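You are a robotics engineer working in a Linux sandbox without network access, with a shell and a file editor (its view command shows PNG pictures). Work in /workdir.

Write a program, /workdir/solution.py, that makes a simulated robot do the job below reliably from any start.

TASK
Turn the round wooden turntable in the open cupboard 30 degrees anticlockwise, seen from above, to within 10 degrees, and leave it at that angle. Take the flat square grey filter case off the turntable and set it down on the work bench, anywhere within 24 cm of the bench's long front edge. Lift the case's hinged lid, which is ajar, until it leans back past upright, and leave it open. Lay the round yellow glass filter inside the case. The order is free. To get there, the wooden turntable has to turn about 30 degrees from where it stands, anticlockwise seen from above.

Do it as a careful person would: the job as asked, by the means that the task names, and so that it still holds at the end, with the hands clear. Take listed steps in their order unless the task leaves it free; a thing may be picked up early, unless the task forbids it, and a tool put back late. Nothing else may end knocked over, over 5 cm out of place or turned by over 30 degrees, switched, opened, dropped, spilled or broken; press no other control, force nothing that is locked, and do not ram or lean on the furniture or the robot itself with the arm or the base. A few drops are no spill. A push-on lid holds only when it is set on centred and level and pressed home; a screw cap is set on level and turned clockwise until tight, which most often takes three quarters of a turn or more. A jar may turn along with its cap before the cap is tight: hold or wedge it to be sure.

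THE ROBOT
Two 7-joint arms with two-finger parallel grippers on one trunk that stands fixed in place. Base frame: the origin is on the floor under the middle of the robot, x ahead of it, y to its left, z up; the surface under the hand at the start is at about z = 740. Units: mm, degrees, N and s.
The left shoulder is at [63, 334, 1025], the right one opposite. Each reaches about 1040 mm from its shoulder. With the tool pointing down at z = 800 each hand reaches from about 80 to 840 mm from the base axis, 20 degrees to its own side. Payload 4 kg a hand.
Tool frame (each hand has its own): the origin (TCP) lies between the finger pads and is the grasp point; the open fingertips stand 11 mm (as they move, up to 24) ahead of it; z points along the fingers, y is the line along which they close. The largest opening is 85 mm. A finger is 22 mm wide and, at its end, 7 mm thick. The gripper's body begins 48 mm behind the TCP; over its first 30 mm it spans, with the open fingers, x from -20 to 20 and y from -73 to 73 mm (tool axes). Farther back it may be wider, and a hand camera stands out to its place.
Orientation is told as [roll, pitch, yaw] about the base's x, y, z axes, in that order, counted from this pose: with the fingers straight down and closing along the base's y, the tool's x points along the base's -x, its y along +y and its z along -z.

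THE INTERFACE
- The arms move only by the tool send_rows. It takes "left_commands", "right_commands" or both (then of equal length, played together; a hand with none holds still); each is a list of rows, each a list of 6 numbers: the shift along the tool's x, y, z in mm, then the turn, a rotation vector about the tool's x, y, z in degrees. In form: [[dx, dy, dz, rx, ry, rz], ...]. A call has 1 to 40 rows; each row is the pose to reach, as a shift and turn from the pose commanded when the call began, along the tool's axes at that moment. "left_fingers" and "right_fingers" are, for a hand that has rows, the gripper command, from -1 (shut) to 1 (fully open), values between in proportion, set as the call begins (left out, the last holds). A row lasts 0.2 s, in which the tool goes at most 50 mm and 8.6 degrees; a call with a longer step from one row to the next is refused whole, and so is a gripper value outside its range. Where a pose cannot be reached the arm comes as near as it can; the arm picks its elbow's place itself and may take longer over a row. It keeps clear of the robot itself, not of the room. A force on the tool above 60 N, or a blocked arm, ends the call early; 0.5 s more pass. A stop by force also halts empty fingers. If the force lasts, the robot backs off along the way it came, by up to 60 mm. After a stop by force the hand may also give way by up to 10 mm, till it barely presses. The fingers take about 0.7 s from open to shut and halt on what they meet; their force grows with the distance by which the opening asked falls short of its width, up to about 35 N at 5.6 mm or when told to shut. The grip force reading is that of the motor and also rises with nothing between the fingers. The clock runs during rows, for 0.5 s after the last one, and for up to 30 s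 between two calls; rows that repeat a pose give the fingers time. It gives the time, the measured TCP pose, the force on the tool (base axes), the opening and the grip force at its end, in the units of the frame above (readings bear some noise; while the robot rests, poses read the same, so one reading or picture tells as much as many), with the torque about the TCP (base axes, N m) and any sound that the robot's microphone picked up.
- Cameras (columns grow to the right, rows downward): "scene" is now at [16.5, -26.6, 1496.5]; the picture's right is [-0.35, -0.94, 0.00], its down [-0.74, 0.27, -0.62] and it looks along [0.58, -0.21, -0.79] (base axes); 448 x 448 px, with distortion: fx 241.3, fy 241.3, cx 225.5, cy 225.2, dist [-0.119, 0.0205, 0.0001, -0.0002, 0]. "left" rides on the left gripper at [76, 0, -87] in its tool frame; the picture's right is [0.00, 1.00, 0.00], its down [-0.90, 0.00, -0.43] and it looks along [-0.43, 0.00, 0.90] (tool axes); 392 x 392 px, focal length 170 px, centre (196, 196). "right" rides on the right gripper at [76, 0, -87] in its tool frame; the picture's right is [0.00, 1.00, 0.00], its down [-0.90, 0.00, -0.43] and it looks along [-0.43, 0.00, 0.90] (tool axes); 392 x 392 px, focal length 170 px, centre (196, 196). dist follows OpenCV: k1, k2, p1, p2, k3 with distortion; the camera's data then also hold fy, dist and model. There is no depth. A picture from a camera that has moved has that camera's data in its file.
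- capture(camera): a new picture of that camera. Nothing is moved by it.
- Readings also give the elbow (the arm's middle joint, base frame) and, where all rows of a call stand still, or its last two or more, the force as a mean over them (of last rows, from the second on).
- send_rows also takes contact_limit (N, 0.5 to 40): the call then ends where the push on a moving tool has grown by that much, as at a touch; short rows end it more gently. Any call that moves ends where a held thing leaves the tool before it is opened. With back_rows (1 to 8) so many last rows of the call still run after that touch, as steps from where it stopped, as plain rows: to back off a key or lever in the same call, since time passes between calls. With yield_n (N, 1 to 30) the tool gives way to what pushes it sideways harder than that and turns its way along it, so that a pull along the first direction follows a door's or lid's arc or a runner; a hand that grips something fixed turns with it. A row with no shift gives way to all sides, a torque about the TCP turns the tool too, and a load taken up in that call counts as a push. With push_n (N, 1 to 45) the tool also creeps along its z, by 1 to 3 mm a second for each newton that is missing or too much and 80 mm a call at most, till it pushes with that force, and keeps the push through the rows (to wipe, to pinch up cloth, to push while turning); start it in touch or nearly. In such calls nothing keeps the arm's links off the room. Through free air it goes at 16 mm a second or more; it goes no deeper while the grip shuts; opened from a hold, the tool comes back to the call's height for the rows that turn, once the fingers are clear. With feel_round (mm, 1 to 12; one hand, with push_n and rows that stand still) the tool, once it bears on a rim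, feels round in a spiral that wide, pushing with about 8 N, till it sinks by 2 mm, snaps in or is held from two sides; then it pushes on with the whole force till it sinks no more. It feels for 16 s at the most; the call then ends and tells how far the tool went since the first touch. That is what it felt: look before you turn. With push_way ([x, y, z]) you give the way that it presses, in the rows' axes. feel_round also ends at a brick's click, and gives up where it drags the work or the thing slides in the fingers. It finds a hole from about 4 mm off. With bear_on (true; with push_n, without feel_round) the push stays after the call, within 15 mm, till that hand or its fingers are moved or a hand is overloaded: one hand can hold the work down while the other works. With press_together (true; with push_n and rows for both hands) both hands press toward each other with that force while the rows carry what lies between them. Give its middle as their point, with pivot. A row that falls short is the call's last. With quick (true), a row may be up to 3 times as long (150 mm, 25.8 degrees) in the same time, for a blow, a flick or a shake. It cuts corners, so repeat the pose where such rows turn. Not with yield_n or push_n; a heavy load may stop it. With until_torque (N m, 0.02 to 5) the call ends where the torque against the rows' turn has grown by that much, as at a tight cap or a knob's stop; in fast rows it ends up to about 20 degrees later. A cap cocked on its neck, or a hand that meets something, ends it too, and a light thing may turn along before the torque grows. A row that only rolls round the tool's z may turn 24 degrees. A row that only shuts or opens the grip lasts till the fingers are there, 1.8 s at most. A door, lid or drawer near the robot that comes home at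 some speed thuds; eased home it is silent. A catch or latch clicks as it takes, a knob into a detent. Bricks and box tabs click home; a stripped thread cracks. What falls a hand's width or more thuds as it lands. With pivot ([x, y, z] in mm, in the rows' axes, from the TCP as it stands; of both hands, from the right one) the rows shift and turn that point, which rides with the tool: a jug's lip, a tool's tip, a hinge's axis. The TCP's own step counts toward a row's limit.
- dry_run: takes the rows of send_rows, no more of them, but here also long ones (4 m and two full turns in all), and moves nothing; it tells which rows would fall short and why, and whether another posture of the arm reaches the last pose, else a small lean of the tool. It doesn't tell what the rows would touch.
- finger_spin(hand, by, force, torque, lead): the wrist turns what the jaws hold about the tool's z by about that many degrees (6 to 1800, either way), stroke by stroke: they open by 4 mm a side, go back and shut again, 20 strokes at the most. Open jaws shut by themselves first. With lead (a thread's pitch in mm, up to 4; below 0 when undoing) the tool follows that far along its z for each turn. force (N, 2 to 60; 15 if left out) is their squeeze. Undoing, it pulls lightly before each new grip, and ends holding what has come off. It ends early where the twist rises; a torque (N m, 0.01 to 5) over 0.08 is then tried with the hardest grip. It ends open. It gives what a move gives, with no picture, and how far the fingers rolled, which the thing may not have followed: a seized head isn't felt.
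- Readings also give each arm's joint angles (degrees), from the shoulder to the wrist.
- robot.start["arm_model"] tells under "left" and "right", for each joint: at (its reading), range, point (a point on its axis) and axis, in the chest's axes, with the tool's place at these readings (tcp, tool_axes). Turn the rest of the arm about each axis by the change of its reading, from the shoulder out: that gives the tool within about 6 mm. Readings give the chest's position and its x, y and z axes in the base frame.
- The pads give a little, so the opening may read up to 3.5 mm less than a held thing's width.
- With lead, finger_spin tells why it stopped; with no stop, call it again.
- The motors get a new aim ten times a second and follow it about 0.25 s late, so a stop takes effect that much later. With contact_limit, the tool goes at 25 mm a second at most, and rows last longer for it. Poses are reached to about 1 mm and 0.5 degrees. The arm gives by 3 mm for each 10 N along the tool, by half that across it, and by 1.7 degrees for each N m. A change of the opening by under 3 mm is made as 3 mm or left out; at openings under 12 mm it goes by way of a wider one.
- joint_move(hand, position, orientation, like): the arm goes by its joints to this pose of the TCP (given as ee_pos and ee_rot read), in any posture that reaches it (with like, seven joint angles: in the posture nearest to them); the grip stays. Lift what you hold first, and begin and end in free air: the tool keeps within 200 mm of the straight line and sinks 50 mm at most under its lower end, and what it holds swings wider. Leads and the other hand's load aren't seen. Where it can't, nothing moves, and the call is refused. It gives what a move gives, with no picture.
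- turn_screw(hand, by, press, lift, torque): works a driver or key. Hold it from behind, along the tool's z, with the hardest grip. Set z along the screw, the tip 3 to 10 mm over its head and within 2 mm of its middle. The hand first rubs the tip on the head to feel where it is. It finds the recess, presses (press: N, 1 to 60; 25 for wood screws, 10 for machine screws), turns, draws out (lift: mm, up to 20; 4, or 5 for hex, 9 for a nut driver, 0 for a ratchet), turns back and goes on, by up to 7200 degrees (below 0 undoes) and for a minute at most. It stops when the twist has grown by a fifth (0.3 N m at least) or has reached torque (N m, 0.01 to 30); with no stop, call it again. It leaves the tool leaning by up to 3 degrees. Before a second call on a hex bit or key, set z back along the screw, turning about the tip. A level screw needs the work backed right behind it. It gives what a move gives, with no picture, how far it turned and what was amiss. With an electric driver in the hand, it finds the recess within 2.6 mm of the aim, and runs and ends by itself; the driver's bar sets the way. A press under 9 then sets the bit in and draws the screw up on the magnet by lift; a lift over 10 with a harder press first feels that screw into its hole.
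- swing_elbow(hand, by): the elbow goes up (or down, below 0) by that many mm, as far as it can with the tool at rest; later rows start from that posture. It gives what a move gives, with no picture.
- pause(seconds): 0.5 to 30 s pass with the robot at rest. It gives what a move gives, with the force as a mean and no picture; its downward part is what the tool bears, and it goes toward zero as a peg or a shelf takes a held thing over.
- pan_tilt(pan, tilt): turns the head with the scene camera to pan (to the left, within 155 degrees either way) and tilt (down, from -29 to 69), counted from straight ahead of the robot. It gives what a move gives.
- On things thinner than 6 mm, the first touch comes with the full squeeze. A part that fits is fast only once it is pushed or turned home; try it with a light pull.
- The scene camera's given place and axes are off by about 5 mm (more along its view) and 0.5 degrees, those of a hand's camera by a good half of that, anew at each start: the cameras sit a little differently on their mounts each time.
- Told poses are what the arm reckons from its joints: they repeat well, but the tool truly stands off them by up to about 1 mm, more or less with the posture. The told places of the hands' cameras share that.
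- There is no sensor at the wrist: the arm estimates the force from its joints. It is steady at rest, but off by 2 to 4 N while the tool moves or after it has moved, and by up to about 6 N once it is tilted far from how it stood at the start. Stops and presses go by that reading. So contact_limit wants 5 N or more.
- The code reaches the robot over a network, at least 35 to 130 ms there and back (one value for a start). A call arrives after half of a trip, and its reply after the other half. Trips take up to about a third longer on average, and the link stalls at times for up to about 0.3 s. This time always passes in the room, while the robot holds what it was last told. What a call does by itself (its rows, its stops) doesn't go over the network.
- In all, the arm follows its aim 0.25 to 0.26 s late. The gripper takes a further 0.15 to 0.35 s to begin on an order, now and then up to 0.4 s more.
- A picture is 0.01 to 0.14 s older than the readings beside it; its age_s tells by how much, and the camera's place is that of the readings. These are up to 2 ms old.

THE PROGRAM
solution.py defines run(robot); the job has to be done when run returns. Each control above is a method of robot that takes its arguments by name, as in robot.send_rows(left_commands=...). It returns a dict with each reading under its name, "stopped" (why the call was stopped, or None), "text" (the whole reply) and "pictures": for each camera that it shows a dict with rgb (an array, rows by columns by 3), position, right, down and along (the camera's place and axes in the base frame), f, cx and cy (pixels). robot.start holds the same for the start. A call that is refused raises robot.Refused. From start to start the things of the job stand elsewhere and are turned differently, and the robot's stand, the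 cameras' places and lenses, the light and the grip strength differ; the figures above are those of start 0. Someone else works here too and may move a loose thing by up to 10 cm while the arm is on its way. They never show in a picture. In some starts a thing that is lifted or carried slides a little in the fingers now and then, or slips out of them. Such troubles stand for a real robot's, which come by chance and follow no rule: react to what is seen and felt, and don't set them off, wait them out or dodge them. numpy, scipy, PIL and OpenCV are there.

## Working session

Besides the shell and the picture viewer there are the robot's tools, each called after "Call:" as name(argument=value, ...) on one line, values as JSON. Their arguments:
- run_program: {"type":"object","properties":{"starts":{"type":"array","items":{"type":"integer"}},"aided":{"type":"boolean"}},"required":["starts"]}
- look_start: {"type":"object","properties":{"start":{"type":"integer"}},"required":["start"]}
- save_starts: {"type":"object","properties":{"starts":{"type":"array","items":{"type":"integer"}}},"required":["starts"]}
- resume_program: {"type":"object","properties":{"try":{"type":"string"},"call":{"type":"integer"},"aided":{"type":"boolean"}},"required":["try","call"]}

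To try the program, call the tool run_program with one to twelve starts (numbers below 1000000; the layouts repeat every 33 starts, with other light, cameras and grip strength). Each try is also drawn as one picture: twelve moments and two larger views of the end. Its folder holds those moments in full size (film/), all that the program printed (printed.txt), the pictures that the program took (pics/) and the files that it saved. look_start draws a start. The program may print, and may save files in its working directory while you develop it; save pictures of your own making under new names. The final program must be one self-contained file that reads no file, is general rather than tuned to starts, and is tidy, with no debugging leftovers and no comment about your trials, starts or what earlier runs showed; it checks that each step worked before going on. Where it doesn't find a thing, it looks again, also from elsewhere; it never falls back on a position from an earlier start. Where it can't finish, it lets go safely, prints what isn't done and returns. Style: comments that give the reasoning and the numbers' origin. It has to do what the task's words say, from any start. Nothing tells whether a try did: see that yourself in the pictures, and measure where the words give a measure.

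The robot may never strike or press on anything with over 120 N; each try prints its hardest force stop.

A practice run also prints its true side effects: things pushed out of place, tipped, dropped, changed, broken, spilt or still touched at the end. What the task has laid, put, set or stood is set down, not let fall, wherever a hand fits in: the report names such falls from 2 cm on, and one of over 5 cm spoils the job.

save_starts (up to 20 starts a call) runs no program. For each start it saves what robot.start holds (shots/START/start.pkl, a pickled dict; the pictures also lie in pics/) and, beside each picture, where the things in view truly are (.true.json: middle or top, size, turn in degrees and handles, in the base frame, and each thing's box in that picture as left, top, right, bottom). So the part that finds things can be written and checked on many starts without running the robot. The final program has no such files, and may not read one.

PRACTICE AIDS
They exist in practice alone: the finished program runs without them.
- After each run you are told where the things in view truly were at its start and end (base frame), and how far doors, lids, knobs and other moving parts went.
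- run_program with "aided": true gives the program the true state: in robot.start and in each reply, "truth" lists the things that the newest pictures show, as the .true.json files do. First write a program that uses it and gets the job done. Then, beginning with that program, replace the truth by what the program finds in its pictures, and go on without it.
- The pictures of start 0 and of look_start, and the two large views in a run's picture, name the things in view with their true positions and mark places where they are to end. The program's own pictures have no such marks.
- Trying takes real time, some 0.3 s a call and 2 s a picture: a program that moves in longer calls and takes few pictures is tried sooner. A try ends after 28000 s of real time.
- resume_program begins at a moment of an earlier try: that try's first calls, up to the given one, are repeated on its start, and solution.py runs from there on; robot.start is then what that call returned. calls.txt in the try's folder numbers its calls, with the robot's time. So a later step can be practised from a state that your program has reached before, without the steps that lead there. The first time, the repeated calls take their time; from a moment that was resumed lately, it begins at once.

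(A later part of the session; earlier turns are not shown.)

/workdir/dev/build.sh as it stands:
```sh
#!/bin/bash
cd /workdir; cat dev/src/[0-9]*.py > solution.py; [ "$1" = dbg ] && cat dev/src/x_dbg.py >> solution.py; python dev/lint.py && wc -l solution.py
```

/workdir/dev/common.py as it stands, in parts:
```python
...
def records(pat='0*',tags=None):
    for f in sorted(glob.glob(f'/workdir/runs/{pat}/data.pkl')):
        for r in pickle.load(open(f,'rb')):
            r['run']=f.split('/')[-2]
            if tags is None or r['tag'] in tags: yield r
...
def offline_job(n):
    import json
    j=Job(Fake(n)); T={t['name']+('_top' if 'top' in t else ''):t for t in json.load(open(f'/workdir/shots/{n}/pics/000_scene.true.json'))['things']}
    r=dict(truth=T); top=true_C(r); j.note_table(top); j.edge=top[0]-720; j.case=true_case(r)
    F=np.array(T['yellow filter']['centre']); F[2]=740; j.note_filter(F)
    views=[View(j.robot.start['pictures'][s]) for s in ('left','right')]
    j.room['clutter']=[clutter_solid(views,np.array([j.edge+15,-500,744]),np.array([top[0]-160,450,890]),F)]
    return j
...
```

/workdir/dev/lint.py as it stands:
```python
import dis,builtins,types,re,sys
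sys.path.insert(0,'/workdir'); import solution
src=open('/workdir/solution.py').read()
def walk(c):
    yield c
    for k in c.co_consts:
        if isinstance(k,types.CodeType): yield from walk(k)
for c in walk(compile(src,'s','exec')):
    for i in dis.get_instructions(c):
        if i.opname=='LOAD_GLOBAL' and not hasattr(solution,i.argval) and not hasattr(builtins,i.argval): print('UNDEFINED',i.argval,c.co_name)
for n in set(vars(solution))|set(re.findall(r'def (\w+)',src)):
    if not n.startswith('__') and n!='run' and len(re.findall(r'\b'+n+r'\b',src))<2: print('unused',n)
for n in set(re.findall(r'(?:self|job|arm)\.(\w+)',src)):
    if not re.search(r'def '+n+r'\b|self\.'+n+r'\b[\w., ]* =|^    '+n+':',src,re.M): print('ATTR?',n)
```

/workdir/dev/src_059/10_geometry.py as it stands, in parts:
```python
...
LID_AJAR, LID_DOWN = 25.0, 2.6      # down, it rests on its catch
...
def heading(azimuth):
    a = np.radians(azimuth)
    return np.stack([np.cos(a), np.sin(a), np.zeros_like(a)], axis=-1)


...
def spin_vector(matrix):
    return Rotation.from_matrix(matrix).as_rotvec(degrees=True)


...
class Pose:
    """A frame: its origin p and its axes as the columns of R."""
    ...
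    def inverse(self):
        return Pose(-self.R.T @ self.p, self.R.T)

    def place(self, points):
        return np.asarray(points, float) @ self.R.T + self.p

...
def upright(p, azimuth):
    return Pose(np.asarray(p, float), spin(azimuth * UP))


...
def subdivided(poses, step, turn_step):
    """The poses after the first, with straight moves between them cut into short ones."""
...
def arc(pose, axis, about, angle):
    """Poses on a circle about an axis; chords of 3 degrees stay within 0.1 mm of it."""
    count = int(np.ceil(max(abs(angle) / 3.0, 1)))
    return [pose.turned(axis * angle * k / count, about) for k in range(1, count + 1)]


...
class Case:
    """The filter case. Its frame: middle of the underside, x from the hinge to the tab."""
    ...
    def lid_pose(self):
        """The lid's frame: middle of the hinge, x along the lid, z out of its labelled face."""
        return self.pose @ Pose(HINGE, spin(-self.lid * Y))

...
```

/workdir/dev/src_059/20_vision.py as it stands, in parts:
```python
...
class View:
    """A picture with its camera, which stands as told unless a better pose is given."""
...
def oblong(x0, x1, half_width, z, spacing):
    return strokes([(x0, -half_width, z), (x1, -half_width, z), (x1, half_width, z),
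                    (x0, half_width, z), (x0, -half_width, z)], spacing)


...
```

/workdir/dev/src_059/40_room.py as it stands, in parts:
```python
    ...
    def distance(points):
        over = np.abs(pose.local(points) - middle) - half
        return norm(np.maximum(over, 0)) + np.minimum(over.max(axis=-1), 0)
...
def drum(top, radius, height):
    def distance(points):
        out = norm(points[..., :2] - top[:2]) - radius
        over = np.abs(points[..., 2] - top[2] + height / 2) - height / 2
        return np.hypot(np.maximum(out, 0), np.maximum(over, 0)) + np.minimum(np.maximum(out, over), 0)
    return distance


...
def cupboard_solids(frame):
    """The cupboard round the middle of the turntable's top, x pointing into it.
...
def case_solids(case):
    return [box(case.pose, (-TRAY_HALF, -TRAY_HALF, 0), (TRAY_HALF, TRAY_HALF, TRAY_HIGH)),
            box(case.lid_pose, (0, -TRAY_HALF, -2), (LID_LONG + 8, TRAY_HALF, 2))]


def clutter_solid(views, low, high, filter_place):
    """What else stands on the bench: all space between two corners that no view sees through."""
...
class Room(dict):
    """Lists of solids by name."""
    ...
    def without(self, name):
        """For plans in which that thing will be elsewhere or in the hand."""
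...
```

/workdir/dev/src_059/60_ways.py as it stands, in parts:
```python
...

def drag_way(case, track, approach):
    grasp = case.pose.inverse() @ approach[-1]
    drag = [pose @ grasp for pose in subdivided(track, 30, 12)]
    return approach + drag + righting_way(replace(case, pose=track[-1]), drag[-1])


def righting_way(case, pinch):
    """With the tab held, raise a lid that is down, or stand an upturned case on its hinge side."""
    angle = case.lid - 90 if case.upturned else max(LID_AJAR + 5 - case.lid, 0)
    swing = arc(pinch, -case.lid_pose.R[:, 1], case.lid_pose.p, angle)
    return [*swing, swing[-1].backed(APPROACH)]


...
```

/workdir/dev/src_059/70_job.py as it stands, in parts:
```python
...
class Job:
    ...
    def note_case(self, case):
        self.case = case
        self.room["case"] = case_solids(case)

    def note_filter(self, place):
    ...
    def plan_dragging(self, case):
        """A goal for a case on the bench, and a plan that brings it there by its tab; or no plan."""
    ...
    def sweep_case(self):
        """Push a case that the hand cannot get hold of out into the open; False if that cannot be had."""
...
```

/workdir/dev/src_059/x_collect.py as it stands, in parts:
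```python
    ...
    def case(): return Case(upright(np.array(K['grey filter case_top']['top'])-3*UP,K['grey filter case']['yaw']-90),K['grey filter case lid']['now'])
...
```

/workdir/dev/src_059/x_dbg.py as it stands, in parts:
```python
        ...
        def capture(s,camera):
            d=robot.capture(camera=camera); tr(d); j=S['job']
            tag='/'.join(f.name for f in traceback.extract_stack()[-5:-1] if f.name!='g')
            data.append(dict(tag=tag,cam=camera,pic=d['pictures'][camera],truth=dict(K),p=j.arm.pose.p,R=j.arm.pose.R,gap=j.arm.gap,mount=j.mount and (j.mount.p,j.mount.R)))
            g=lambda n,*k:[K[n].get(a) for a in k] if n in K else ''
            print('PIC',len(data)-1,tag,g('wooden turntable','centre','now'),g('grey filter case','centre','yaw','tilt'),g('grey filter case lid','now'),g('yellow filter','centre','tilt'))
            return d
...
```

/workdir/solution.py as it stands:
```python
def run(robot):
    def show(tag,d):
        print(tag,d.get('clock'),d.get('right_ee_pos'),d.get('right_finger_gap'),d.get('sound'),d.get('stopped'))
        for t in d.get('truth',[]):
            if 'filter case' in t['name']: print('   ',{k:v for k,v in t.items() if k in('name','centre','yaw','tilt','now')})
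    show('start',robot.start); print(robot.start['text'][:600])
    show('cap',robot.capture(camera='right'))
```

```bash
cd /workdir && grep -n "LID_\|TAB_\|HINGE\|TRAY_\|WALL \|PAD_HALF\|def tip_lead" -A0 dev/src/10_geometry.py | head -40; grep -n "def tip_lead" -A6 dev/src/*.py | head -12; cat dev/common.py | head -60; grep -l "shutting to" runs/*/log.txt | while read f; do echo $f $(grep "shutting to" $f) $(tail -1 $f); done
```

```text
24:LID_GOAL = 118.0        # leaves room for the hand over the tray; the hinge stops at 125
25:LID_ENOUGH = 105.0      # clearly past upright
--
34:TRAY_HALF, TRAY_HIGH, WALL = 47.0, 14.0, 3.0
35:HINGE = np.array([-48.0, 0.0, 15.0])    # in the case's frame, see Case
36:LID_LONG = 95.0
37:LID_AJAR, LID_DOWN = 25.0, 2.6      # down, it rests on its catch
38:LID_LEAST = 21.0                    # from this angle on the fingers pass under the lid
39:TAB_WIDE = 23.0                     # the tab stands 8 mm out from the middle of the lid's free edge
--
42:ON_FLOOR, ON_WALL = WALL, 11.0      # the filter's height in the tray, and propped on the tray's wall
43:PAD_HALF = 11.0                     # half the width of a finger
--
152:def tip_lead(gap):
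--
181:        return TRAY_HALF * np.abs(self.pose.R[0, :2]).sum()
--
186:        return self.pose @ Pose(HINGE, spin(-self.lid * Y))
--
194:        out = np.abs(self.pose.local(place)[:2]) - TRAY_HALF
195:        if out.max() < 2 - WALL - FILTER_RADIUS:        # a look is good to 2 mm
--
197:        return ON_WALL if norm(np.maximum(out, 0)) < FILTER_RADIUS - WALL else 0.0
--
206:UPTURNED = Case(Pose(HINGE * X + WALL * UP, spin(180 * X)) @ level_case(LID_DOWN).lid_pose.inverse(), LID_DOWN)
--
208:STANDING = [Case(Pose(TRAY_HALF * UP, spin(turn)), lid)
209:            for turn in (90 * X, -90 * X, 85 * Y, -85 * Y) for lid in (LID_AJAR / 3, LID_AJAR)]
dev/src/10_geometry.py:152:def tip_lead(gap):
dev/src/10_geometry.py-153-    """How far the fingertips stand ahead of the TCP.
dev/src/10_geometry.py-154-
dev/src/10_geometry.py-155-    They swing on links 57 mm long; the offsets make that the given 11 mm open and 24 mm shut.
dev/src/10_geometry.py-156-    """
dev/src/10_geometry.py-157-    return np.sqrt(57.15 ** 2 - (gap / 2 - 4.9) ** 2) - 32.5
dev/src/10_geometry.py-158-
import time,pickle,glob,sys,os
for _f in sorted(glob.glob('/workdir/dev/src/[0-9]*.py')): exec(compile(open(_f).read(),_f,'exec'))
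from PIL import Image,ImageDraw
np.set_printoptions(precision=2,suppress=True,linewidth=200)
def records(pat='0*',tags=None):
    for f in sorted(glob.glob(f'/workdir/runs/{pat}/data.pkl')):
        for r in pickle.load(open(f,'rb')):
            r['run']=f.split('/')[-2]
            if tags is None or r['tag'] in tags: yield r
def true_case(r):
    K=r['truth']; return Case(upright(np.array(K['grey filter case_top']['top'])-3*UP,K['grey filter case']['yaw']-90),K['grey filter case lid']['now'])
def true_C(r): return np.array(r['truth']['wooden turntable']['centre'])+10*UP
def crop(view,pts,size=600,pad=15,marks=None,text='',gain=1.0):
    px=view.project(pts); lo=px.min(0)-pad; hi=px.max(0)+pad; c=(lo+hi)/2; h=(hi-lo).max()/2; s=size/(2*h)
    M=np.array([[s,0,size/2-s*c[0]],[0,s,size/2-s*c[1]]])
    im=Image.fromarray(np.clip(gain*cv2.warpAffine(view.rgb,M,(size,size),flags=cv2.INTER_CUBIC),0,255).astype(np.uint8)); d=ImageDraw.Draw(im)
    if marks is not None:
        for u,v in view.project(marks)*s+M[:,2]: d.ellipse([u-1,v-1,u+1,v+1],fill=(0,255,0))
    d.text((3,3),text,fill=(0,255,255)); return im
def sheet(ims,cols,out='/workdir/v/a.png'):
    w,h=max(i.width for i in ims),max(i.height for i in ims); W=Image.new('RGB',(w*cols,h*-(-len(ims)//cols)))
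    for k,i in enumerate(ims): W.paste(i,(w*(k%cols),h*(k//cols)))
    W.save(out)
_M={}
def view_of(r):
    if r['cam']!='right': return View(r['pic'])
    if r['run'] not in _M:
        d='/workdir/runs/'+r['run']+'/mount.pkl'
        if not os.path.exists(d):
            c=next(records(r['run'],['calib'])); m=camera_mount(View(c['pic']),Pose(c['p'],c['R']))[0]; pickle.dump((m.p,m.R),open(d,'wb'))
        _M[r['run']]=Pose(*pickle.load(open(d,'rb')))
    return View(r['pic'],Pose(r['p'],r['R'])@_M[r['run']])
_old_view_of=view_of
def view_of(r):
    if r['cam']=='right' and 'mount' in r: return View(r['pic'],r['mount'] and Pose(r['p'],r['R'])@Pose(*r['mount']))
    return _old_view_of(r)
class Fake:
    def __init__(s,n): s.start=pickle.load(open(f'/workdir/shots/{n}/start.pkl','rb'))
def offline_job(n):
    import json
    j=Job(Fake(n)); T={t['name']+('_top' if 'top' in t else ''):t for t in json.load(open(f'/workdir/shots/{n}/pics/000_scene.true.json'))['things']}
    r=dict(truth=T); top=true_C(r); j.note_table(top); j.edge=top[0]-720; j.case=true_case(r)
    F=np.array(T['yellow filter']['centre']); F[2]=740; j.note_filter(F)
    views=[View(j.robot.start['pictures'][s]) for s in ('left','right')]
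    j.room['clutter']=[clutter_solid(views,np.array([j.edge+15,-500,744]),np.array([top[0]-160,450,890]),F)]
    return j
def explain(j,plan,touching=(),load=NO_LOAD):
    kin=j.arm.kinematics; q=plan.posture[None]
    for pose in [plan.way[0]]+subdivided(plan.way,40,15):
        q,miss,ag=kin.toward(q,pose,5); balls=np.r_[HAND_BALLS]
        d={n:j.room.distance(pose.place(balls[:,:3]),[n])-balls[:,3] for n in j.room}; n=min(d,key=lambda n:d[n].min())
        print(pose.p.round(),q[0].round(),'ag',ag.round(3),'clear',j.arm.clearance(q,plan.gap,touching,load).round(),n,d[n].argmin(),d[n].min().round())
def pic_file(path):
    import json
    d=json.load(open(path+'.json')); d=d.get('camera',d); d['rgb']=np.array(Image.open(path+'.png').convert('RGB')); return d
runs/022_start0/log.txt shutting to 0 Not done: opening the lid, laying the filter in the case
runs/022_start23/log.txt shutting to 15 Not done: opening the lid, laying the filter in the case
runs/022_start32/log.txt shutting to 0 Not done: opening the lid, laying the filter in the case
runs/023_start1/log.txt shutting to 8 Done: turntable at 30 degrees, lid at 122 degrees.
runs/023_start23/log.txt shutting to 15 Done: turntable at 30 degrees, lid at 116 degrees.
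runs/023_start32/log.txt shutting to 0 Not done: opening the lid, laying the filter in the case
```

```bash
cd /workdir && cat dev/src/10_geometry.py > solution.py && cat >> solution.py <<'E'
def run(robot):
    R={'r':robot.start}
    def pose():
        d=R['r']; return Pose(np.array(d['right_ee_pos'],float),Rotation.from_euler('xyz',d['right_ee_rot'],degrees=True).as_matrix()@np.diag([-1.,1,-1]))
    def show(tag):
        d=robot.capture(camera='right'); r=R['r']
        print(tag,r['right_ee_pos'],r['right_wrist_force'],r['right_finger_gap'],r.get('sound'),r.get('stopped'),[{k:v for k,v in t.items() if k in('tilt','now')} for t in d['truth'] if 'filter case' in t['name']])
    hinge=np.array([499.,-277,755]); ax=-heading(88)
    for a in (9,18):
        p=pose(); rows=[np.r_[s.p,spin_vector(s.R)].tolist() for s in (p.inverse()@q for q in arc(p,ax,hinge,a))]
        R['r']=robot.send_rows(right_commands=rows); show(a)
E
python - <<'E'
import re,glob
for f in sorted(glob.glob('/workdir/runs/*/log.txt')):
    t=open(f).read()
    if 'shutting to' in t: continue
    L=[float(m) for m in re.findall(r'^PIC.*\] \[(-?[\d.]+)\]',t,re.M)]
    if L and min(L)<6:
        seq=[x for k,x in enumerate(L) if k==0 or abs(x-L[k-1])>0.5]
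        print(f.split('/')[-2],seq[:9],t.strip().split('\n')[-1][:40])
E
```

```text
025_start4 [24.6, 2.6] PIC 7 attempt/fetch_case/fc2/head_views 
025_start6 [24.6, 2.6] PIC 7 attempt/fetch_case/fc2/head_views 
027_start6 [2.6] SystemError
028_start6 [2.6, 26.7, 29.3, 118.0] Done: turntable at 28 degrees, lid at 12
030_start11 [24.6, 2.6] Not done: setting the case on the bench,
030_start12 [24.6, 2.8, 27.8, 118.4] Done: turntable at 30 degrees, lid at 11
030_start15 [24.6, 2.6, 26.6, 118.5] Done: turntable at 30 degrees, lid at 11
030_start23 [24.6, 24.0, 2.8, 29.5, 118.3] Not done: laying the filter in the case
030_start32 [24.6, 2.8, 27.8, 118.1] Done: turntable at 29 degrees, lid at 11
032_start31 [24.6, 3.0] Not done: setting the case on the bench,
035_start14 [24.6, 2.6] Not done: setting the case on the bench,
036_start14 [2.6, 26.5, 117.8] Done: turntable at 30 degrees, lid at 12
037_start17 [24.6, 2.6, 24.9, 29.7, 117.7] Done: turntable at 29 degrees, lid at 12
037_start20 [24.6, 3.1, 31.6, 118.4] Done: turntable at 28 degrees, lid at 12
037_start31 [24.6, 2.6, 27.7, 118.1] Done: turntable at 28 degrees, lid at 12
037_start4 [24.6, 3.1, 30.0, 118.0] Done: turntable at 29 degrees, lid at 12
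042_start14 [24.6, 18.9, 2.6, 29.9, 118.1] Done: turntable at 29 degrees, lid at 12
044_start23 [24.6, 14.7, 3.6, 2.7, 31.4, 28.3, 118.3] Done: turntable at 29 degrees, lid at 12
```

Call:
resume_program(try="061_start294", call=69, aided=true)

```text
start 294: the program ran to its end; ended at 173 s after 4 calls; force stops 0; side effects: filter case lid is still touched; picture: runs/066_start294/film.png
truly, at the start (base frame, mm): wooden turntable middle [910.0, -190.0, 973.0], turned to -0.0 degrees (shut 0.0, open 360.0); grey filter case middle [834.0, -85.0, 990.0], turned -135.0 degrees; bench front strip top [315.0, 0.0, 740.0], turned -90.0 degrees; grey filter case lid middle [838.0, -88.0, 1020.0], turned to 24.6 degrees (shut 0.0, open 125.0); yellow filter middle [268.0, 68.0, 743.0], turned -86.0 degrees; grey filter case top [835.0, -85.0, 986.0], turned -135.0 degrees; wide-angle lens front cap middle [482.0, 68.0, 841.0], turned -70.0 degrees; cupboard wing latch middle [540.0, -545.0, 1172.0], turned to 90.0 degrees (shut 0.0, open 90.0); wide-angle lens focus ring middle [482.0, 68.0, 804.0], turned to 0.0 degrees (shut 0.0, open 120.0); wide-angle lens middle [482.0, 68.0, 792.0], turned -70.0 degrees; ultra-wide lens front cap middle [480.0, -70.0, 799.0], turned -115.0 degrees
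truly, at the end (base frame, mm): wooden turntable middle [910.0, -190.0, 973.0], turned to 29.4 degrees (shut 0.0, open 360.0); grey filter case middle [547.0, -280.0, 748.0], turned 88.0 degrees; bench front strip top [315.0, 0.0, 740.0], turned -90.0 degrees; grey filter case lid middle [540.0, -280.0, 781.0], turned to 29.3 degrees (shut 0.0, open 125.0); yellow filter middle [268.0, 68.0, 743.0], turned -86.0 degrees; grey filter case top [546.0, -280.0, 744.0], turned 88.0 degrees; ultra-wide lens front cap middle [480.0, -70.0, 799.0], turned -115.0 degrees; ultra-wide lens focus ring middle [480.0, -70.0, 787.0], turned to 0.0 degrees (shut 0.0, open 120.0); ultra-wide lens middle [480.0, -70.0, 771.0], turned -115.0 degrees; right cupboard door middle [646.0, -455.0, 990.0], turned to 128.0 degrees (shut 0.0, open 128.0); reportage lens focus ring middle [572.0, 0.0, 799.0], turned to 0.0 degrees (shut 0.0, open 120.0); reportage lens front cap middle [572.0, 0.0, 829.0], turned -82.0 degrees; reportage lens middle [572.0, 0.0, 786.0], turned -82.0 degrees; camera battery middle [506.0, -591.0, 750.0], turned -70.0 degrees; wide-angle lens focus ring middle [482.0, 68.0, 804.0], turned to 0.0 degrees (shut 0.0, open 120.0); wide-angle lens middle [482.0, 68.0, 792.0], turned -70.0 degrees
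truly, parts that move: wooden turntable turns from 0 (shut) to 360 (open) degrees: -0 at the start, -0 to 29.4 on the way, 29.4 at the end; grey filter case lid turns from 0 (shut) to 125 (open) degrees: 24.6 at the start, 2.6 to 29.4 on the way, 29.3 at the end; cupboard wing latch turns from 0 (shut) to 90 (open) degrees: 90 at the start, 90 to 90 on the way, 90 at the end; wide-angle lens focus ring turns from 0 (shut) to 120 (open) degrees: 0 at the start, 0 to 0 on the way, 0 at the end; right cupboard door turns from 0 (shut) to 128 (open) degrees: 128 at the start, 128 to 128 on the way, 128 at the end; ultra-wide lens focus ring turns from 0 (shut) to 120 (open) degrees: 0 at the start, 0 to 0 on the way, 0 at the end; ultra-wide lens aperture ring turns from 0 (shut) to 51 (open) degrees: 0 at the start, 0 to 0 on the way, 0 at the end; reportage lens focus ring turns from 0 (shut) to 120 (open) degrees: 0 at the start, 0 to 0 on the way, 0 at the end
9 [601.5, -280.7, 783.3] [-1.4, 1.4, -0.3] 23.7 None None [{'tilt': 0}, {'now': 11.6}, {}]
18 [588.7, -279.6, 813.8] [-1.2, 0.2, 0.8] 23.7 None None [{'tilt': 0}, {'now': 29.3}, {}]
```

```bash
cd /workdir && cat dev/t_cover.py | head -40; nproc; grep -n "def arc" -A6 dev/src/10_geometry.py; grep -n "class Case" -A12 dev/src/10_geometry.py
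python - <<'E'
def sub(f,a,b):
    s=open(f).read(); assert s.count(a)==1,(f,a); open(f,'w').write(s.replace(a,b))
sub('dev/src/10_geometry.py','''LID_LEAST = 21.0 ''','''LID_EASED = 10.0                    # off the catch by more than the 6 degrees that a look may err
LID_LEAST = 21.0 ''')
sub('dev/src/60_ways.py','''def drag_way(case, track, approach):
    grasp = case.pose.inverse() @ approach[-1]
    drag = [pose @ grasp for pose in subdivided(track, 30, 12)]
    return approach + drag + righting_way(replace(case, pose=track[-1]), drag[-1])
''','''def drag_way(case, track, approach):
    """Drag the case by its tab, with the lid eased off its catch: pressed down by 3 mm it would latch."""
    angle = 0 if case.upturned else max(LID_EASED - case.lid, 0)
    easing = arc(approach[-1], -case.lid_pose.R[:, 1], case.lid_pose.p, angle)
    grasp = case.pose.inverse() @ easing[-1]
    drag = [pose @ grasp for pose in subdivided(track, 30, 12)]
    return approach + easing + drag + righting_way(Case(track[-1], case.lid + angle), drag[-1])
''')
sub('dev/src/70_job.py','''        self.case = case
        self.room["case"] = case_solids(case)
''','''        # A lid that is down may seem lower still, which would send the fingers into the bench.
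        self.case = replace(case, lid=max(case.lid, LID_DOWN))
        self.room["case"] = case_solids(self.case)
''')
E
dev/build.sh
```

```text
import os; os.environ['OMP_NUM_THREADS']=os.environ['OPENBLAS_NUM_THREADS']='1'
exec(open('/workdir/dev/common.py').read())
from multiprocessing import Pool
def job():
    j=offline_job(14); views=[View(j.robot.start['pictures'][s]) for s in ('left','right')]+[View(next(records('035_start14'))['pic'])]
    j.room['clutter']=[clutter_solid(views,np.array([j.edge+15,-650,744]),np.array([750,450,890]),j.filter)]
    return j
J=job(); rg=np.random.default_rng(1); C=[]
true=Room(a=[drum(np.array([x,y,840.]),r,100) for x,y,r in ((482,68,38),(480,-70,36),(572,0,37))]+cupboard_solids(upright(J.top,0)))
while len(C)<90:
    c=lying_case([rg.uniform(500,720),rg.normal(-150,95),740],rg.uniform(-180,180),None if rg.random()<.4 else rg.choice([2.8,10,17,25,35,60]))
    if true.distance(c.pose.place(oblong(-47,53,47,7,8)[:,0])).min()>1 and true.distance(c.pose.p[None])>40: C.append(c)
C+=[lying_case([604,-85,740],-78,None),lying_case([660,-31,740],63,10)]
def one(k):
    c=C[k]; j=J; j.note_case(c); t=time.time(); j.arm.travel=lambda p:None; j.arm.feel=j.arm.withdraw=lambda *a,**k:None; s=''
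    for _ in range(3):
        with j.room.without('case'):
            W=list(tab_ways(j.case)); s+=f'a{sum(bool(j.arm.plan([w],TAB_GAP,["bench"])) for w in W)}/{sum(bool(j.arm.plan([w[1:]],TAB_GAP,["bench"])) for w in W)} '
            if j.plan_dragging(j.case)[1]: s+='OK'; break
        if not j.sweep_case(): s+='FAIL'; break
        s+=f'sweep{(j.case.pose.p-c.pose.p)[:2].round()} '
    else: s+='FAIL'
    return f"{k} {c.pose.p[:2].round()} f{c.facing:.0f} {'U' if c.upturned else c.lid} {s} {time.time()-t:.0f}s"
if __name__=='__main__':
  with Pool(2) as p: L=p.map(one,[int(a) for a in sys.argv[1:]] or range(len(C)),1)
  print('\n'.join(l for l in L if 'FAIL' in l or 'sweep' in l)); print('fail',sum('FAIL' in l for l in L),'sweep ok',sum('sweep' in l and 'OK' in l for l in L),'of',len(L))
2
146:def arc(pose, axis, about, angle):
147-    """Poses on a circle about an axis; chords of 3 degrees stay within 0.1 mm of it."""
148-    count = int(np.ceil(max(abs(angle) / 3.0, 1)))
149-    return [pose.turned(axis * angle * k / count, about) for k in range(1, count + 1)]
150-
151-
152-def tip_lead(gap):
161:class Case:
162-    """The filter case. Its frame: middle of the underside, x from the hinge to the tab."""
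163-    pose: Pose
164-    lid: float
165-
166-    @property
167-    def facing(self):
168-        return azimuth_of(self.pose.R[:, 0])
169-
170-    @property
171-    def upturned(self):
172-        return self.pose.R[2, 2] < -0.5
173-
ATTR? pop
ATTR? get
1755 solution.py
```

```bash
cd /workdir && cat > dev/k12.py <<'E'
import os; os.environ['OMP_NUM_THREADS']=os.environ['OPENBLAS_NUM_THREADS']='1'
exec(open('/workdir/dev/common.py').read())
from multiprocessing import Pool
J=offline_job(14); views=[View(J.robot.start['pictures'][s]) for s in ('left','right')]+[View(next(records('035_start14'))['pic'])]
J.room['clutter']=[clutter_solid(views,np.array([J.edge+15,-650,744]),np.array([750,450,890]),J.filter)]
rg=np.random.default_rng(1); C=[]
true=Room(a=[drum(np.array([x,y,840.]),r,100) for x,y,r in ((482,68,38),(480,-70,36),(572,0,37))]+cupboard_solids(upright(J.top,0)))
while len(C)<40:
    c=Case(upright([rg.uniform(500,720),rg.normal(-170,95),740],rg.uniform(-180,180)),2.6)
    if true.distance(c.pose.place(oblong(-47,53,47,7,8)[:,0])).min()>1 and true.distance(c.pose.p[None])>40: C.append(c)
def one(a):
    global LID_EASED
    k,LID_EASED=a; c=C[k]; j=J; j.note_case(c); j.arm.random=np.random.default_rng(0); j.arm.travel=lambda p:None; j.arm.feel=j.arm.withdraw=lambda *a,**k:None; s=''
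    for _ in range(3):
        with j.room.without('case'):
            if j.plan_dragging(j.case)[1]: return s+'OK'
        if not j.sweep_case(): break
        s+='sweep '
    return s+'FAIL'
if __name__=='__main__':
  with Pool(2) as p: L=p.map(one,[(k,e) for k in range(len(C)) for e in (0,10)],1)
  for k,c in enumerate(C):
      if L[2*k:2*k+2]!=['OK','OK']: print(k,c.pose.p[:2].round(),round(c.facing),L[2*k:2*k+2])
  print('fail old/new',sum('FAIL' in l for l in L[::2]),sum('FAIL' in l for l in L[1::2]),'of',len(C))
E
timeout 570 python dev/k12.py
```

```text
1 [ 682. -115.] 18 ['sweep OK', 'sweep OK']
6 [ 561. -150.] 169 ['sweep OK', 'sweep OK']
8 [ 514. -160.] 127 ['sweep OK', 'sweep OK']
12 [ 689. -172.] -10 ['sweep OK', 'sweep OK']
15 [ 547. -148.] 110 ['sweep OK', 'sweep OK']
16 [ 697. -247.] 32 ['sweep OK', 'sweep OK']
17 [ 682. -180.] 58 ['sweep OK', 'sweep OK']
19 [683. -86.] 117 ['sweep OK', 'sweep OK']
21 [652. -87.] -37 ['FAIL', 'FAIL']
24 [ 660. -138.] -25 ['sweep OK', 'sweep OK']
27 [719.  -3.] -88 ['FAIL', 'FAIL']
37 [ 686. -256.] -39 ['sweep OK', 'sweep OK']
fail old/new 2 2 of 40
```

Call:
save_starts(starts=[294])

```text
shots/294: start.pkl, pics/000_scene.true.json, pics/000_right.true.json, pics/000_left.true.json
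```

```bash
cd /workdir && python dev/mkresume.py 062_start294 294 560 -270 && wc -c solution.py
```

```text
ATTR? get
ATTR? pop
1811 solution.py
173893 solution.py
```

Call:
resume_program(try="061_start294", call=54, aided=true)

```text
start 294: the program ran to its end; ended at 423 s after 127 calls; force stops 0; side effects: none; picture: runs/068_start294/film.png
truly, at the start (base frame, mm): wooden turntable middle [910.0, -190.0, 973.0], turned to -0.0 degrees (shut 0.0, open 360.0); grey filter case middle [834.0, -85.0, 990.0], turned -135.0 degrees; bench front strip top [315.0, 0.0, 740.0], turned -90.0 degrees; grey filter case lid middle [838.0, -88.0, 1020.0], turned to 24.6 degrees (shut 0.0, open 125.0); yellow filter middle [268.0, 68.0, 743.0], turned -86.0 degrees; grey filter case top [835.0, -85.0, 986.0], turned -135.0 degrees; wide-angle lens front cap middle [482.0, 68.0, 841.0], turned -70.0 degrees; cupboard wing latch middle [540.0, -545.0, 1172.0], turned to 90.0 degrees (shut 0.0, open 90.0); wide-angle lens focus ring middle [482.0, 68.0, 804.0], turned to 0.0 degrees (shut 0.0, open 120.0); wide-angle lens middle [482.0, 68.0, 792.0], turned -70.0 degrees; ultra-wide lens front cap middle [480.0, -70.0, 799.0], turned -115.0 degrees
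truly, at the end (base frame, mm): wooden turntable middle [910.0, -190.0, 973.0], turned to 29.4 degrees (shut 0.0, open 360.0); grey filter case middle [356.0, -256.0, 747.0], turned -179.0 degrees; bench front strip top [315.0, 0.0, 740.0], turned -90.0 degrees; grey filter case lid middle [357.0, -330.0, 797.0], turned to 118.9 degrees (shut 0.0, open 125.0); yellow filter middle [356.0, -258.0, 747.0], turned -86.0 degrees; grey filter case top [356.0, -257.0, 743.0], turned -179.0 degrees; ultra-wide lens front cap middle [480.0, -70.0, 799.0], turned -115.0 degrees; ultra-wide lens focus ring middle [480.0, -70.0, 787.0], turned to 0.0 degrees (shut 0.0, open 120.0); ultra-wide lens middle [480.0, -70.0, 771.0], turned -115.0 degrees; ultra-wide lens aperture ring middle [480.0, -70.0, 760.0], turned to 0.0 degrees (shut 0.0, open 51.0); right cupboard door middle [646.0, -455.0, 990.0], turned to 128.0 degrees (shut 0.0, open 128.0); wide-angle lens front cap middle [482.0, 68.0, 841.0], turned -70.0 degrees; reportage lens front cap middle [572.0, 0.0, 829.0], turned -82.0 degrees; wide-angle lens focus ring middle [482.0, 68.0, 804.0], turned to 0.0 degrees (shut 0.0, open 120.0); reportage lens focus ring middle [572.0, 0.0, 799.0], turned to 0.0 degrees (shut 0.0, open 120.0); wide-angle lens middle [482.0, 68.0, 792.0], turned -70.0 degrees
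truly, parts that move: wooden turntable turns from 0 (shut) to 360 (open) degrees: -0 at the start, -0 to 29.4 on the way, 29.4 at the end; grey filter case lid turns from 0 (shut) to 125 (open) degrees: 24.6 at the start, 2.6 to 118.9 on the way, 118.9 at the end; cupboard wing latch turns from 0 (shut) to 90 (open) degrees: 90 at the start, 90 to 90 on the way, 90 at the end; wide-angle lens focus ring turns from 0 (shut) to 120 (open) degrees: 0 at the start, 0 to 0 on the way, 0 at the end; right cupboard door turns from 0 (shut) to 128 (open) degrees: 128 at the start, 128 to 128 on the way, 128 at the end; telephoto lens aperture ring turns from 0 (shut) to 51 (open) degrees: 0 at the start, 0 to 0 on the way, 0 at the end; telephoto lens focus ring turns from 0 (shut) to 120 (open) degrees: 0 at the start, 0 to 0 on the way, 0 at the end; portrait lens focus ring turns from 0 (shut) to 120 (open) degrees: 0 at the start, 0 to 0 on the way, 0 at the end
True
setting the case on the bench: stopped in row 10 (right hand): the held thing left the tool; the commanded pose is now the measured one
laying the filter in the case: the filter is no longer where it was
Done: turntable at 30 degrees, lid at 124 degrees.
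```

```bash
cd /workdir && grep -v "JM\| plan \|travel" runs/068_start294/log.txt | cut -c1-175 | head -42; dev/build.sh; cp solution.py dev/final_candidate_5.py; diff dev/final_candidate_4.py solution.py; awk '{ if (length($0)>m) m=length($0) } END {print m}' solution.py
```

```text
True
PIC 0 find_case/look_for_case/view_from/hand_view [[910.0, -190.0, 973.0], 29.4] [[548.0, -280.0, 747.0], 88.0, 0] [2.6] [[268.0, 68.0, 743.0], 0]
  [3] search_case Case([ 549.4 -280.3  740. ] f-1.8 l-4.1) 0.80 
  [19] search_case Case([ 549.3 -280.3  740. ] f-1.8 l-3.8) 0.82 
PIC 1 find_case/look_for_case/view_from/hand_view [[910.0, -190.0, 973.0], 29.4] [[548.0, -280.0, 747.0], 88.0, 0] [2.6] [[268.0, 68.0, 743.0], 0]
  [23] search_case Case([ 550.7 -276.6  740. ] f-1.0 l-0.9) 0.87 
  [24] feel None t175.1 [ 486.6 -362.9  829.2] gap 37.9 F[-0.8, 1.3, 0.2] q[-57.  43. -36. 122. -47.  22. 128.] 
PIC 2 straighten_case/cc2/confirm_case/hand_view [[910.0, -190.0, 973.0], 29.4] [[548.0, -280.0, 747.0], 88.0, 0] [2.6] [[268.0, 68.0, 743.0], 0]
  [25] fit_case Case([ 551.9 -278.7  740. ] f-1.9 l-1.6) 0.87 
  [25] feel None t190.0 [ 619.9 -280.9  817.6] gap 37.9 F[-0.7, 1.2, 0.6] q[ -18.   56.  -45.   78. -139.  -63.  -35.] 
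  [25] feel None t192.4 [ 618.9 -281.1  774.2] gap 37.9 F[-1.5, 0.9, -0.1] q[ -17.   59.  -43.   80. -137.  -58.  -37.] 
  [25] feel None t194.0 [ 605.4 -281.   772.7] gap 37.9 F[-1.3, 0.7, -0.6] q[ -17.   58.  -43.   83. -136.  -56.  -38.] 
  [25] feel None t195.4 [ 605.5 -280.9  772.8] gap 23.7 F[-1.2, 0.6, -0.4] q[ -17.   58.  -43.   83. -136.  -56.  -39.] 
  [25] feel stopped in row 10 (right hand): the held thing left the tool; the commanded pose is now the measured one t197.7 [ 548.1 -246.1  787.1] gap 0.0 F[-0.8, 2.0, 0.6] q[
  [25] feel None t199.1 [ 548.1 -246.   787.4] gap 37.9 F[-0.5, 1.3, 0.8] q[ -23.   52.  -51.  102. -125.  -45.  -19.] 
  [25] feel None t200.7 [ 540.  -251.8  861.6] gap 37.9 F[-0.9, 1.2, -0.2] q[ -28.   46.  -58.  100. -133.  -53.  -13.] 
setting the case on the bench: stopped in row 10 (right hand): the held thing left the tool; the commanded pose is now the measured one
  [25] feel None t202.8 [ 540.  -251.7  861.3] gap 85.3 F[-0.8, 1.3, 0.0] q[ -28.   46.  -58.  100. -133.  -53.  -13.] 
PIC 3 find_case/look_for_case/view_from/hand_view [[910.0, -190.0, 973.0], 29.4] [[505.0, -285.0, 747.0], 115.0, 0] [33.1] [[268.0, 68.0, 743.0], 0]
  [28] search_case Case([ 505.2 -284.   740. ] f25.1 l33.6) 0.82 
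  [44] search_case Case([ 505.2 -284.   740. ] f25.1 l33.6) 0.81 
PIC 4 find_case/look_for_case/view_from/hand_view [[910.0, -190.0, 973.0], 29.4] [[505.0, -285.0, 747.0], 115.0, 0] [33.1] [[268.0, 68.0, 743.0], 0]
  [48] search_case Case([ 505.6 -283.1  740. ] f25.1 l34.2) 0.84 
  [48] feel None t232.0 [ 547.9 -210.   943.9] gap 37.9 F[0.2, 0.8, 0.5] q[   0.   45.  -40.   70. -146.  -89.   20.] 
PIC 5 straighten_case/cc2/confirm_case/hand_view [[910.0, -190.0, 973.0], 29.4] [[505.0, -285.0, 747.0], 115.0, 0] [33.1] [[268.0, 68.0, 743.0], 0]
  [49] fit_case Case([ 506.3 -283.4  740. ] f25.1 l34.4) 0.93 
  [49] feel None t235.8 [ 552.1 -262.   880.5] gap 37.9 F[-0.7, 1.1, 1.1] q[ -22.   46.  -52.   90. -141.  -64.  -14.] 
  [49] feel None t238.2 [ 551.7 -262.5  835.2] gap 37.9 F[-0.4, 1.2, 0.2] q[ -20.   49.  -49.   92. -138.  -59.  -17.] 
  [49] feel None t239.8 [ 540.9 -267.   828.4] gap 37.9 F[-0.6, 1.0, 0.5] q[ -22.   48.  -49.   95. -138.  -56.  -18.] 
  [49] feel None t241.2 [ 541.  -266.9  828.5] gap 23.9 F[-0.6, 1.3, 0.6] q[ -22.   48.  -49.   95. -138.  -56.  -17.] 
  [49] feel None t245.0 [ 357.2 -218.   829.2] gap 23.9 F[0.5, 1.3, 0.7] q[ -24.   42.  -67.  126. -125.  -49.   12.] 
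  [49] feel None t246.2 [ 357.2 -218.   829.2] gap 37.9 F[0.4, 1.3, 0.7] q[ -24.   42.  -67.  126. -125.  -49.   12.] 
  [49] feel None t247.8 [ 357.1 -217.7  903.5] gap 37.9 F[-0.4, 1.9, -0.5] q[ -33.   36.  -79.  120. -138.  -59.   22.] 
  [49] feel None t249.8 [ 357.  -217.6  904. ] gap 85.3 F[-0.7, 1.7, -0.2] q[ -33.   36.  -79.  120. -138.  -60.   22.] 
PIC 6 find_case/look_for_case/view_from/hand_view [[910.0, -190.0, 973.0], 29.4] [[356.0, -262.0, 747.0], -180.0, 0] [30.3] [[268.0, 68.0, 743.0], 0]
  [52] search_case Case([ 357.1 -260.5  740. ] f90.4 l31.4) 0.75 
PIC 7 find_case/look_for_case/view_from/hand_view [[910.0, -190.0, 973.0], 29.4] [[356.0, -262.0, 747.0], -180.0, 0] [30.3] [[268.0, 68.0, 743.0], 0]
  [56] search_case Case([ 356.5 -261.4  740. ] f90.4 l30.9) 0.77 
  [57] plan_carrying Case([ 356.5 -261.4  740. ] f90.4 l30.9) Plan([ 310.1 -148.4  795.3] z[ 0.  -0.9 -0.5] q[  51.   64.  -18.   90. -145.  -92.    2.] sp18) 
  [57] feel None t265.9 [ 296.7 -175.7  829.5] gap 14.0 F[-1.0, 0.9, 0.6] q[  39.   45.  -42.  126. -122.  -73.   -1.] 
  [57] feel None t269.0 [ 310.1 -148.5  787.5] gap 14.0 F[-1.5, 1.5, -0.7] q[  50.   65.  -18.   90. -144.  -92.    2.] 
PIC 8 take_case/cc2/confirm_case/hand_view [[910.0, -190.0, 973.0], 29.4] [[356.0, -262.0, 747.0], -180.0, 0] [30.3] [[268.0, 68.0, 743.0], 0]
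ATTR? get
ATTR? pop
1755 solution.py
37a38
> LID_EASED = 10.0                    # off the catch by more than the 6 degrees that a look may err
980c981,984
<     grasp = case.pose.inverse() @ approach[-1]
---
>     """Drag the case by its tab, with the lid eased off its catch: pressed down by 3 mm it would latch."""
>     angle = 0 if case.upturned else max(LID_EASED - case.lid, 0)
>     easing = arc(approach[-1], -case.lid_pose.R[:, 1], case.lid_pose.p, angle)
>     grasp = case.pose.inverse() @ easing[-1]
982c986
<     return approach + drag + righting_way(replace(case, pose=track[-1]), drag[-1])
---
>     return approach + easing + drag + righting_way(Case(track[-1], case.lid + angle), drag[-1])
1130,1131c1134,1136
<         self.case = case
<         self.room["case"] = case_solids(case)
---
>         # A lid that is down may seem lower still, which would send the fingers into the bench.
>         self.case = replace(case, lid=max(case.lid, LID_DOWN))
>         self.room["case"] = case_solids(self.case)
116
```

```bash
cd /workdir && sed -i 's/more than the 6 degrees that a look may err/more than the 7 degrees that a look may err/' dev/src/10_geometry.py && dev/build.sh && cp solution.py dev/final_candidate_5.py && grep -n "truth\|open(\|pickle" solution.py; sed -n 36,40p solution.py
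```

```text
ATTR? get
ATTR? pop
1755 solution.py
LID_LONG = 95.0
LID_AJAR, LID_DOWN = 25.0, 2.6      # down, it rests on its catch
LID_EASED = 10.0                    # off the catch by more than the 7 degrees that a look may err
LID_LEAST = 21.0                    # from this angle on the fingers pass under the lid
TAB_WIDE = 23.0                     # the tab stands 8 mm out from the middle of the lid's free edge
```

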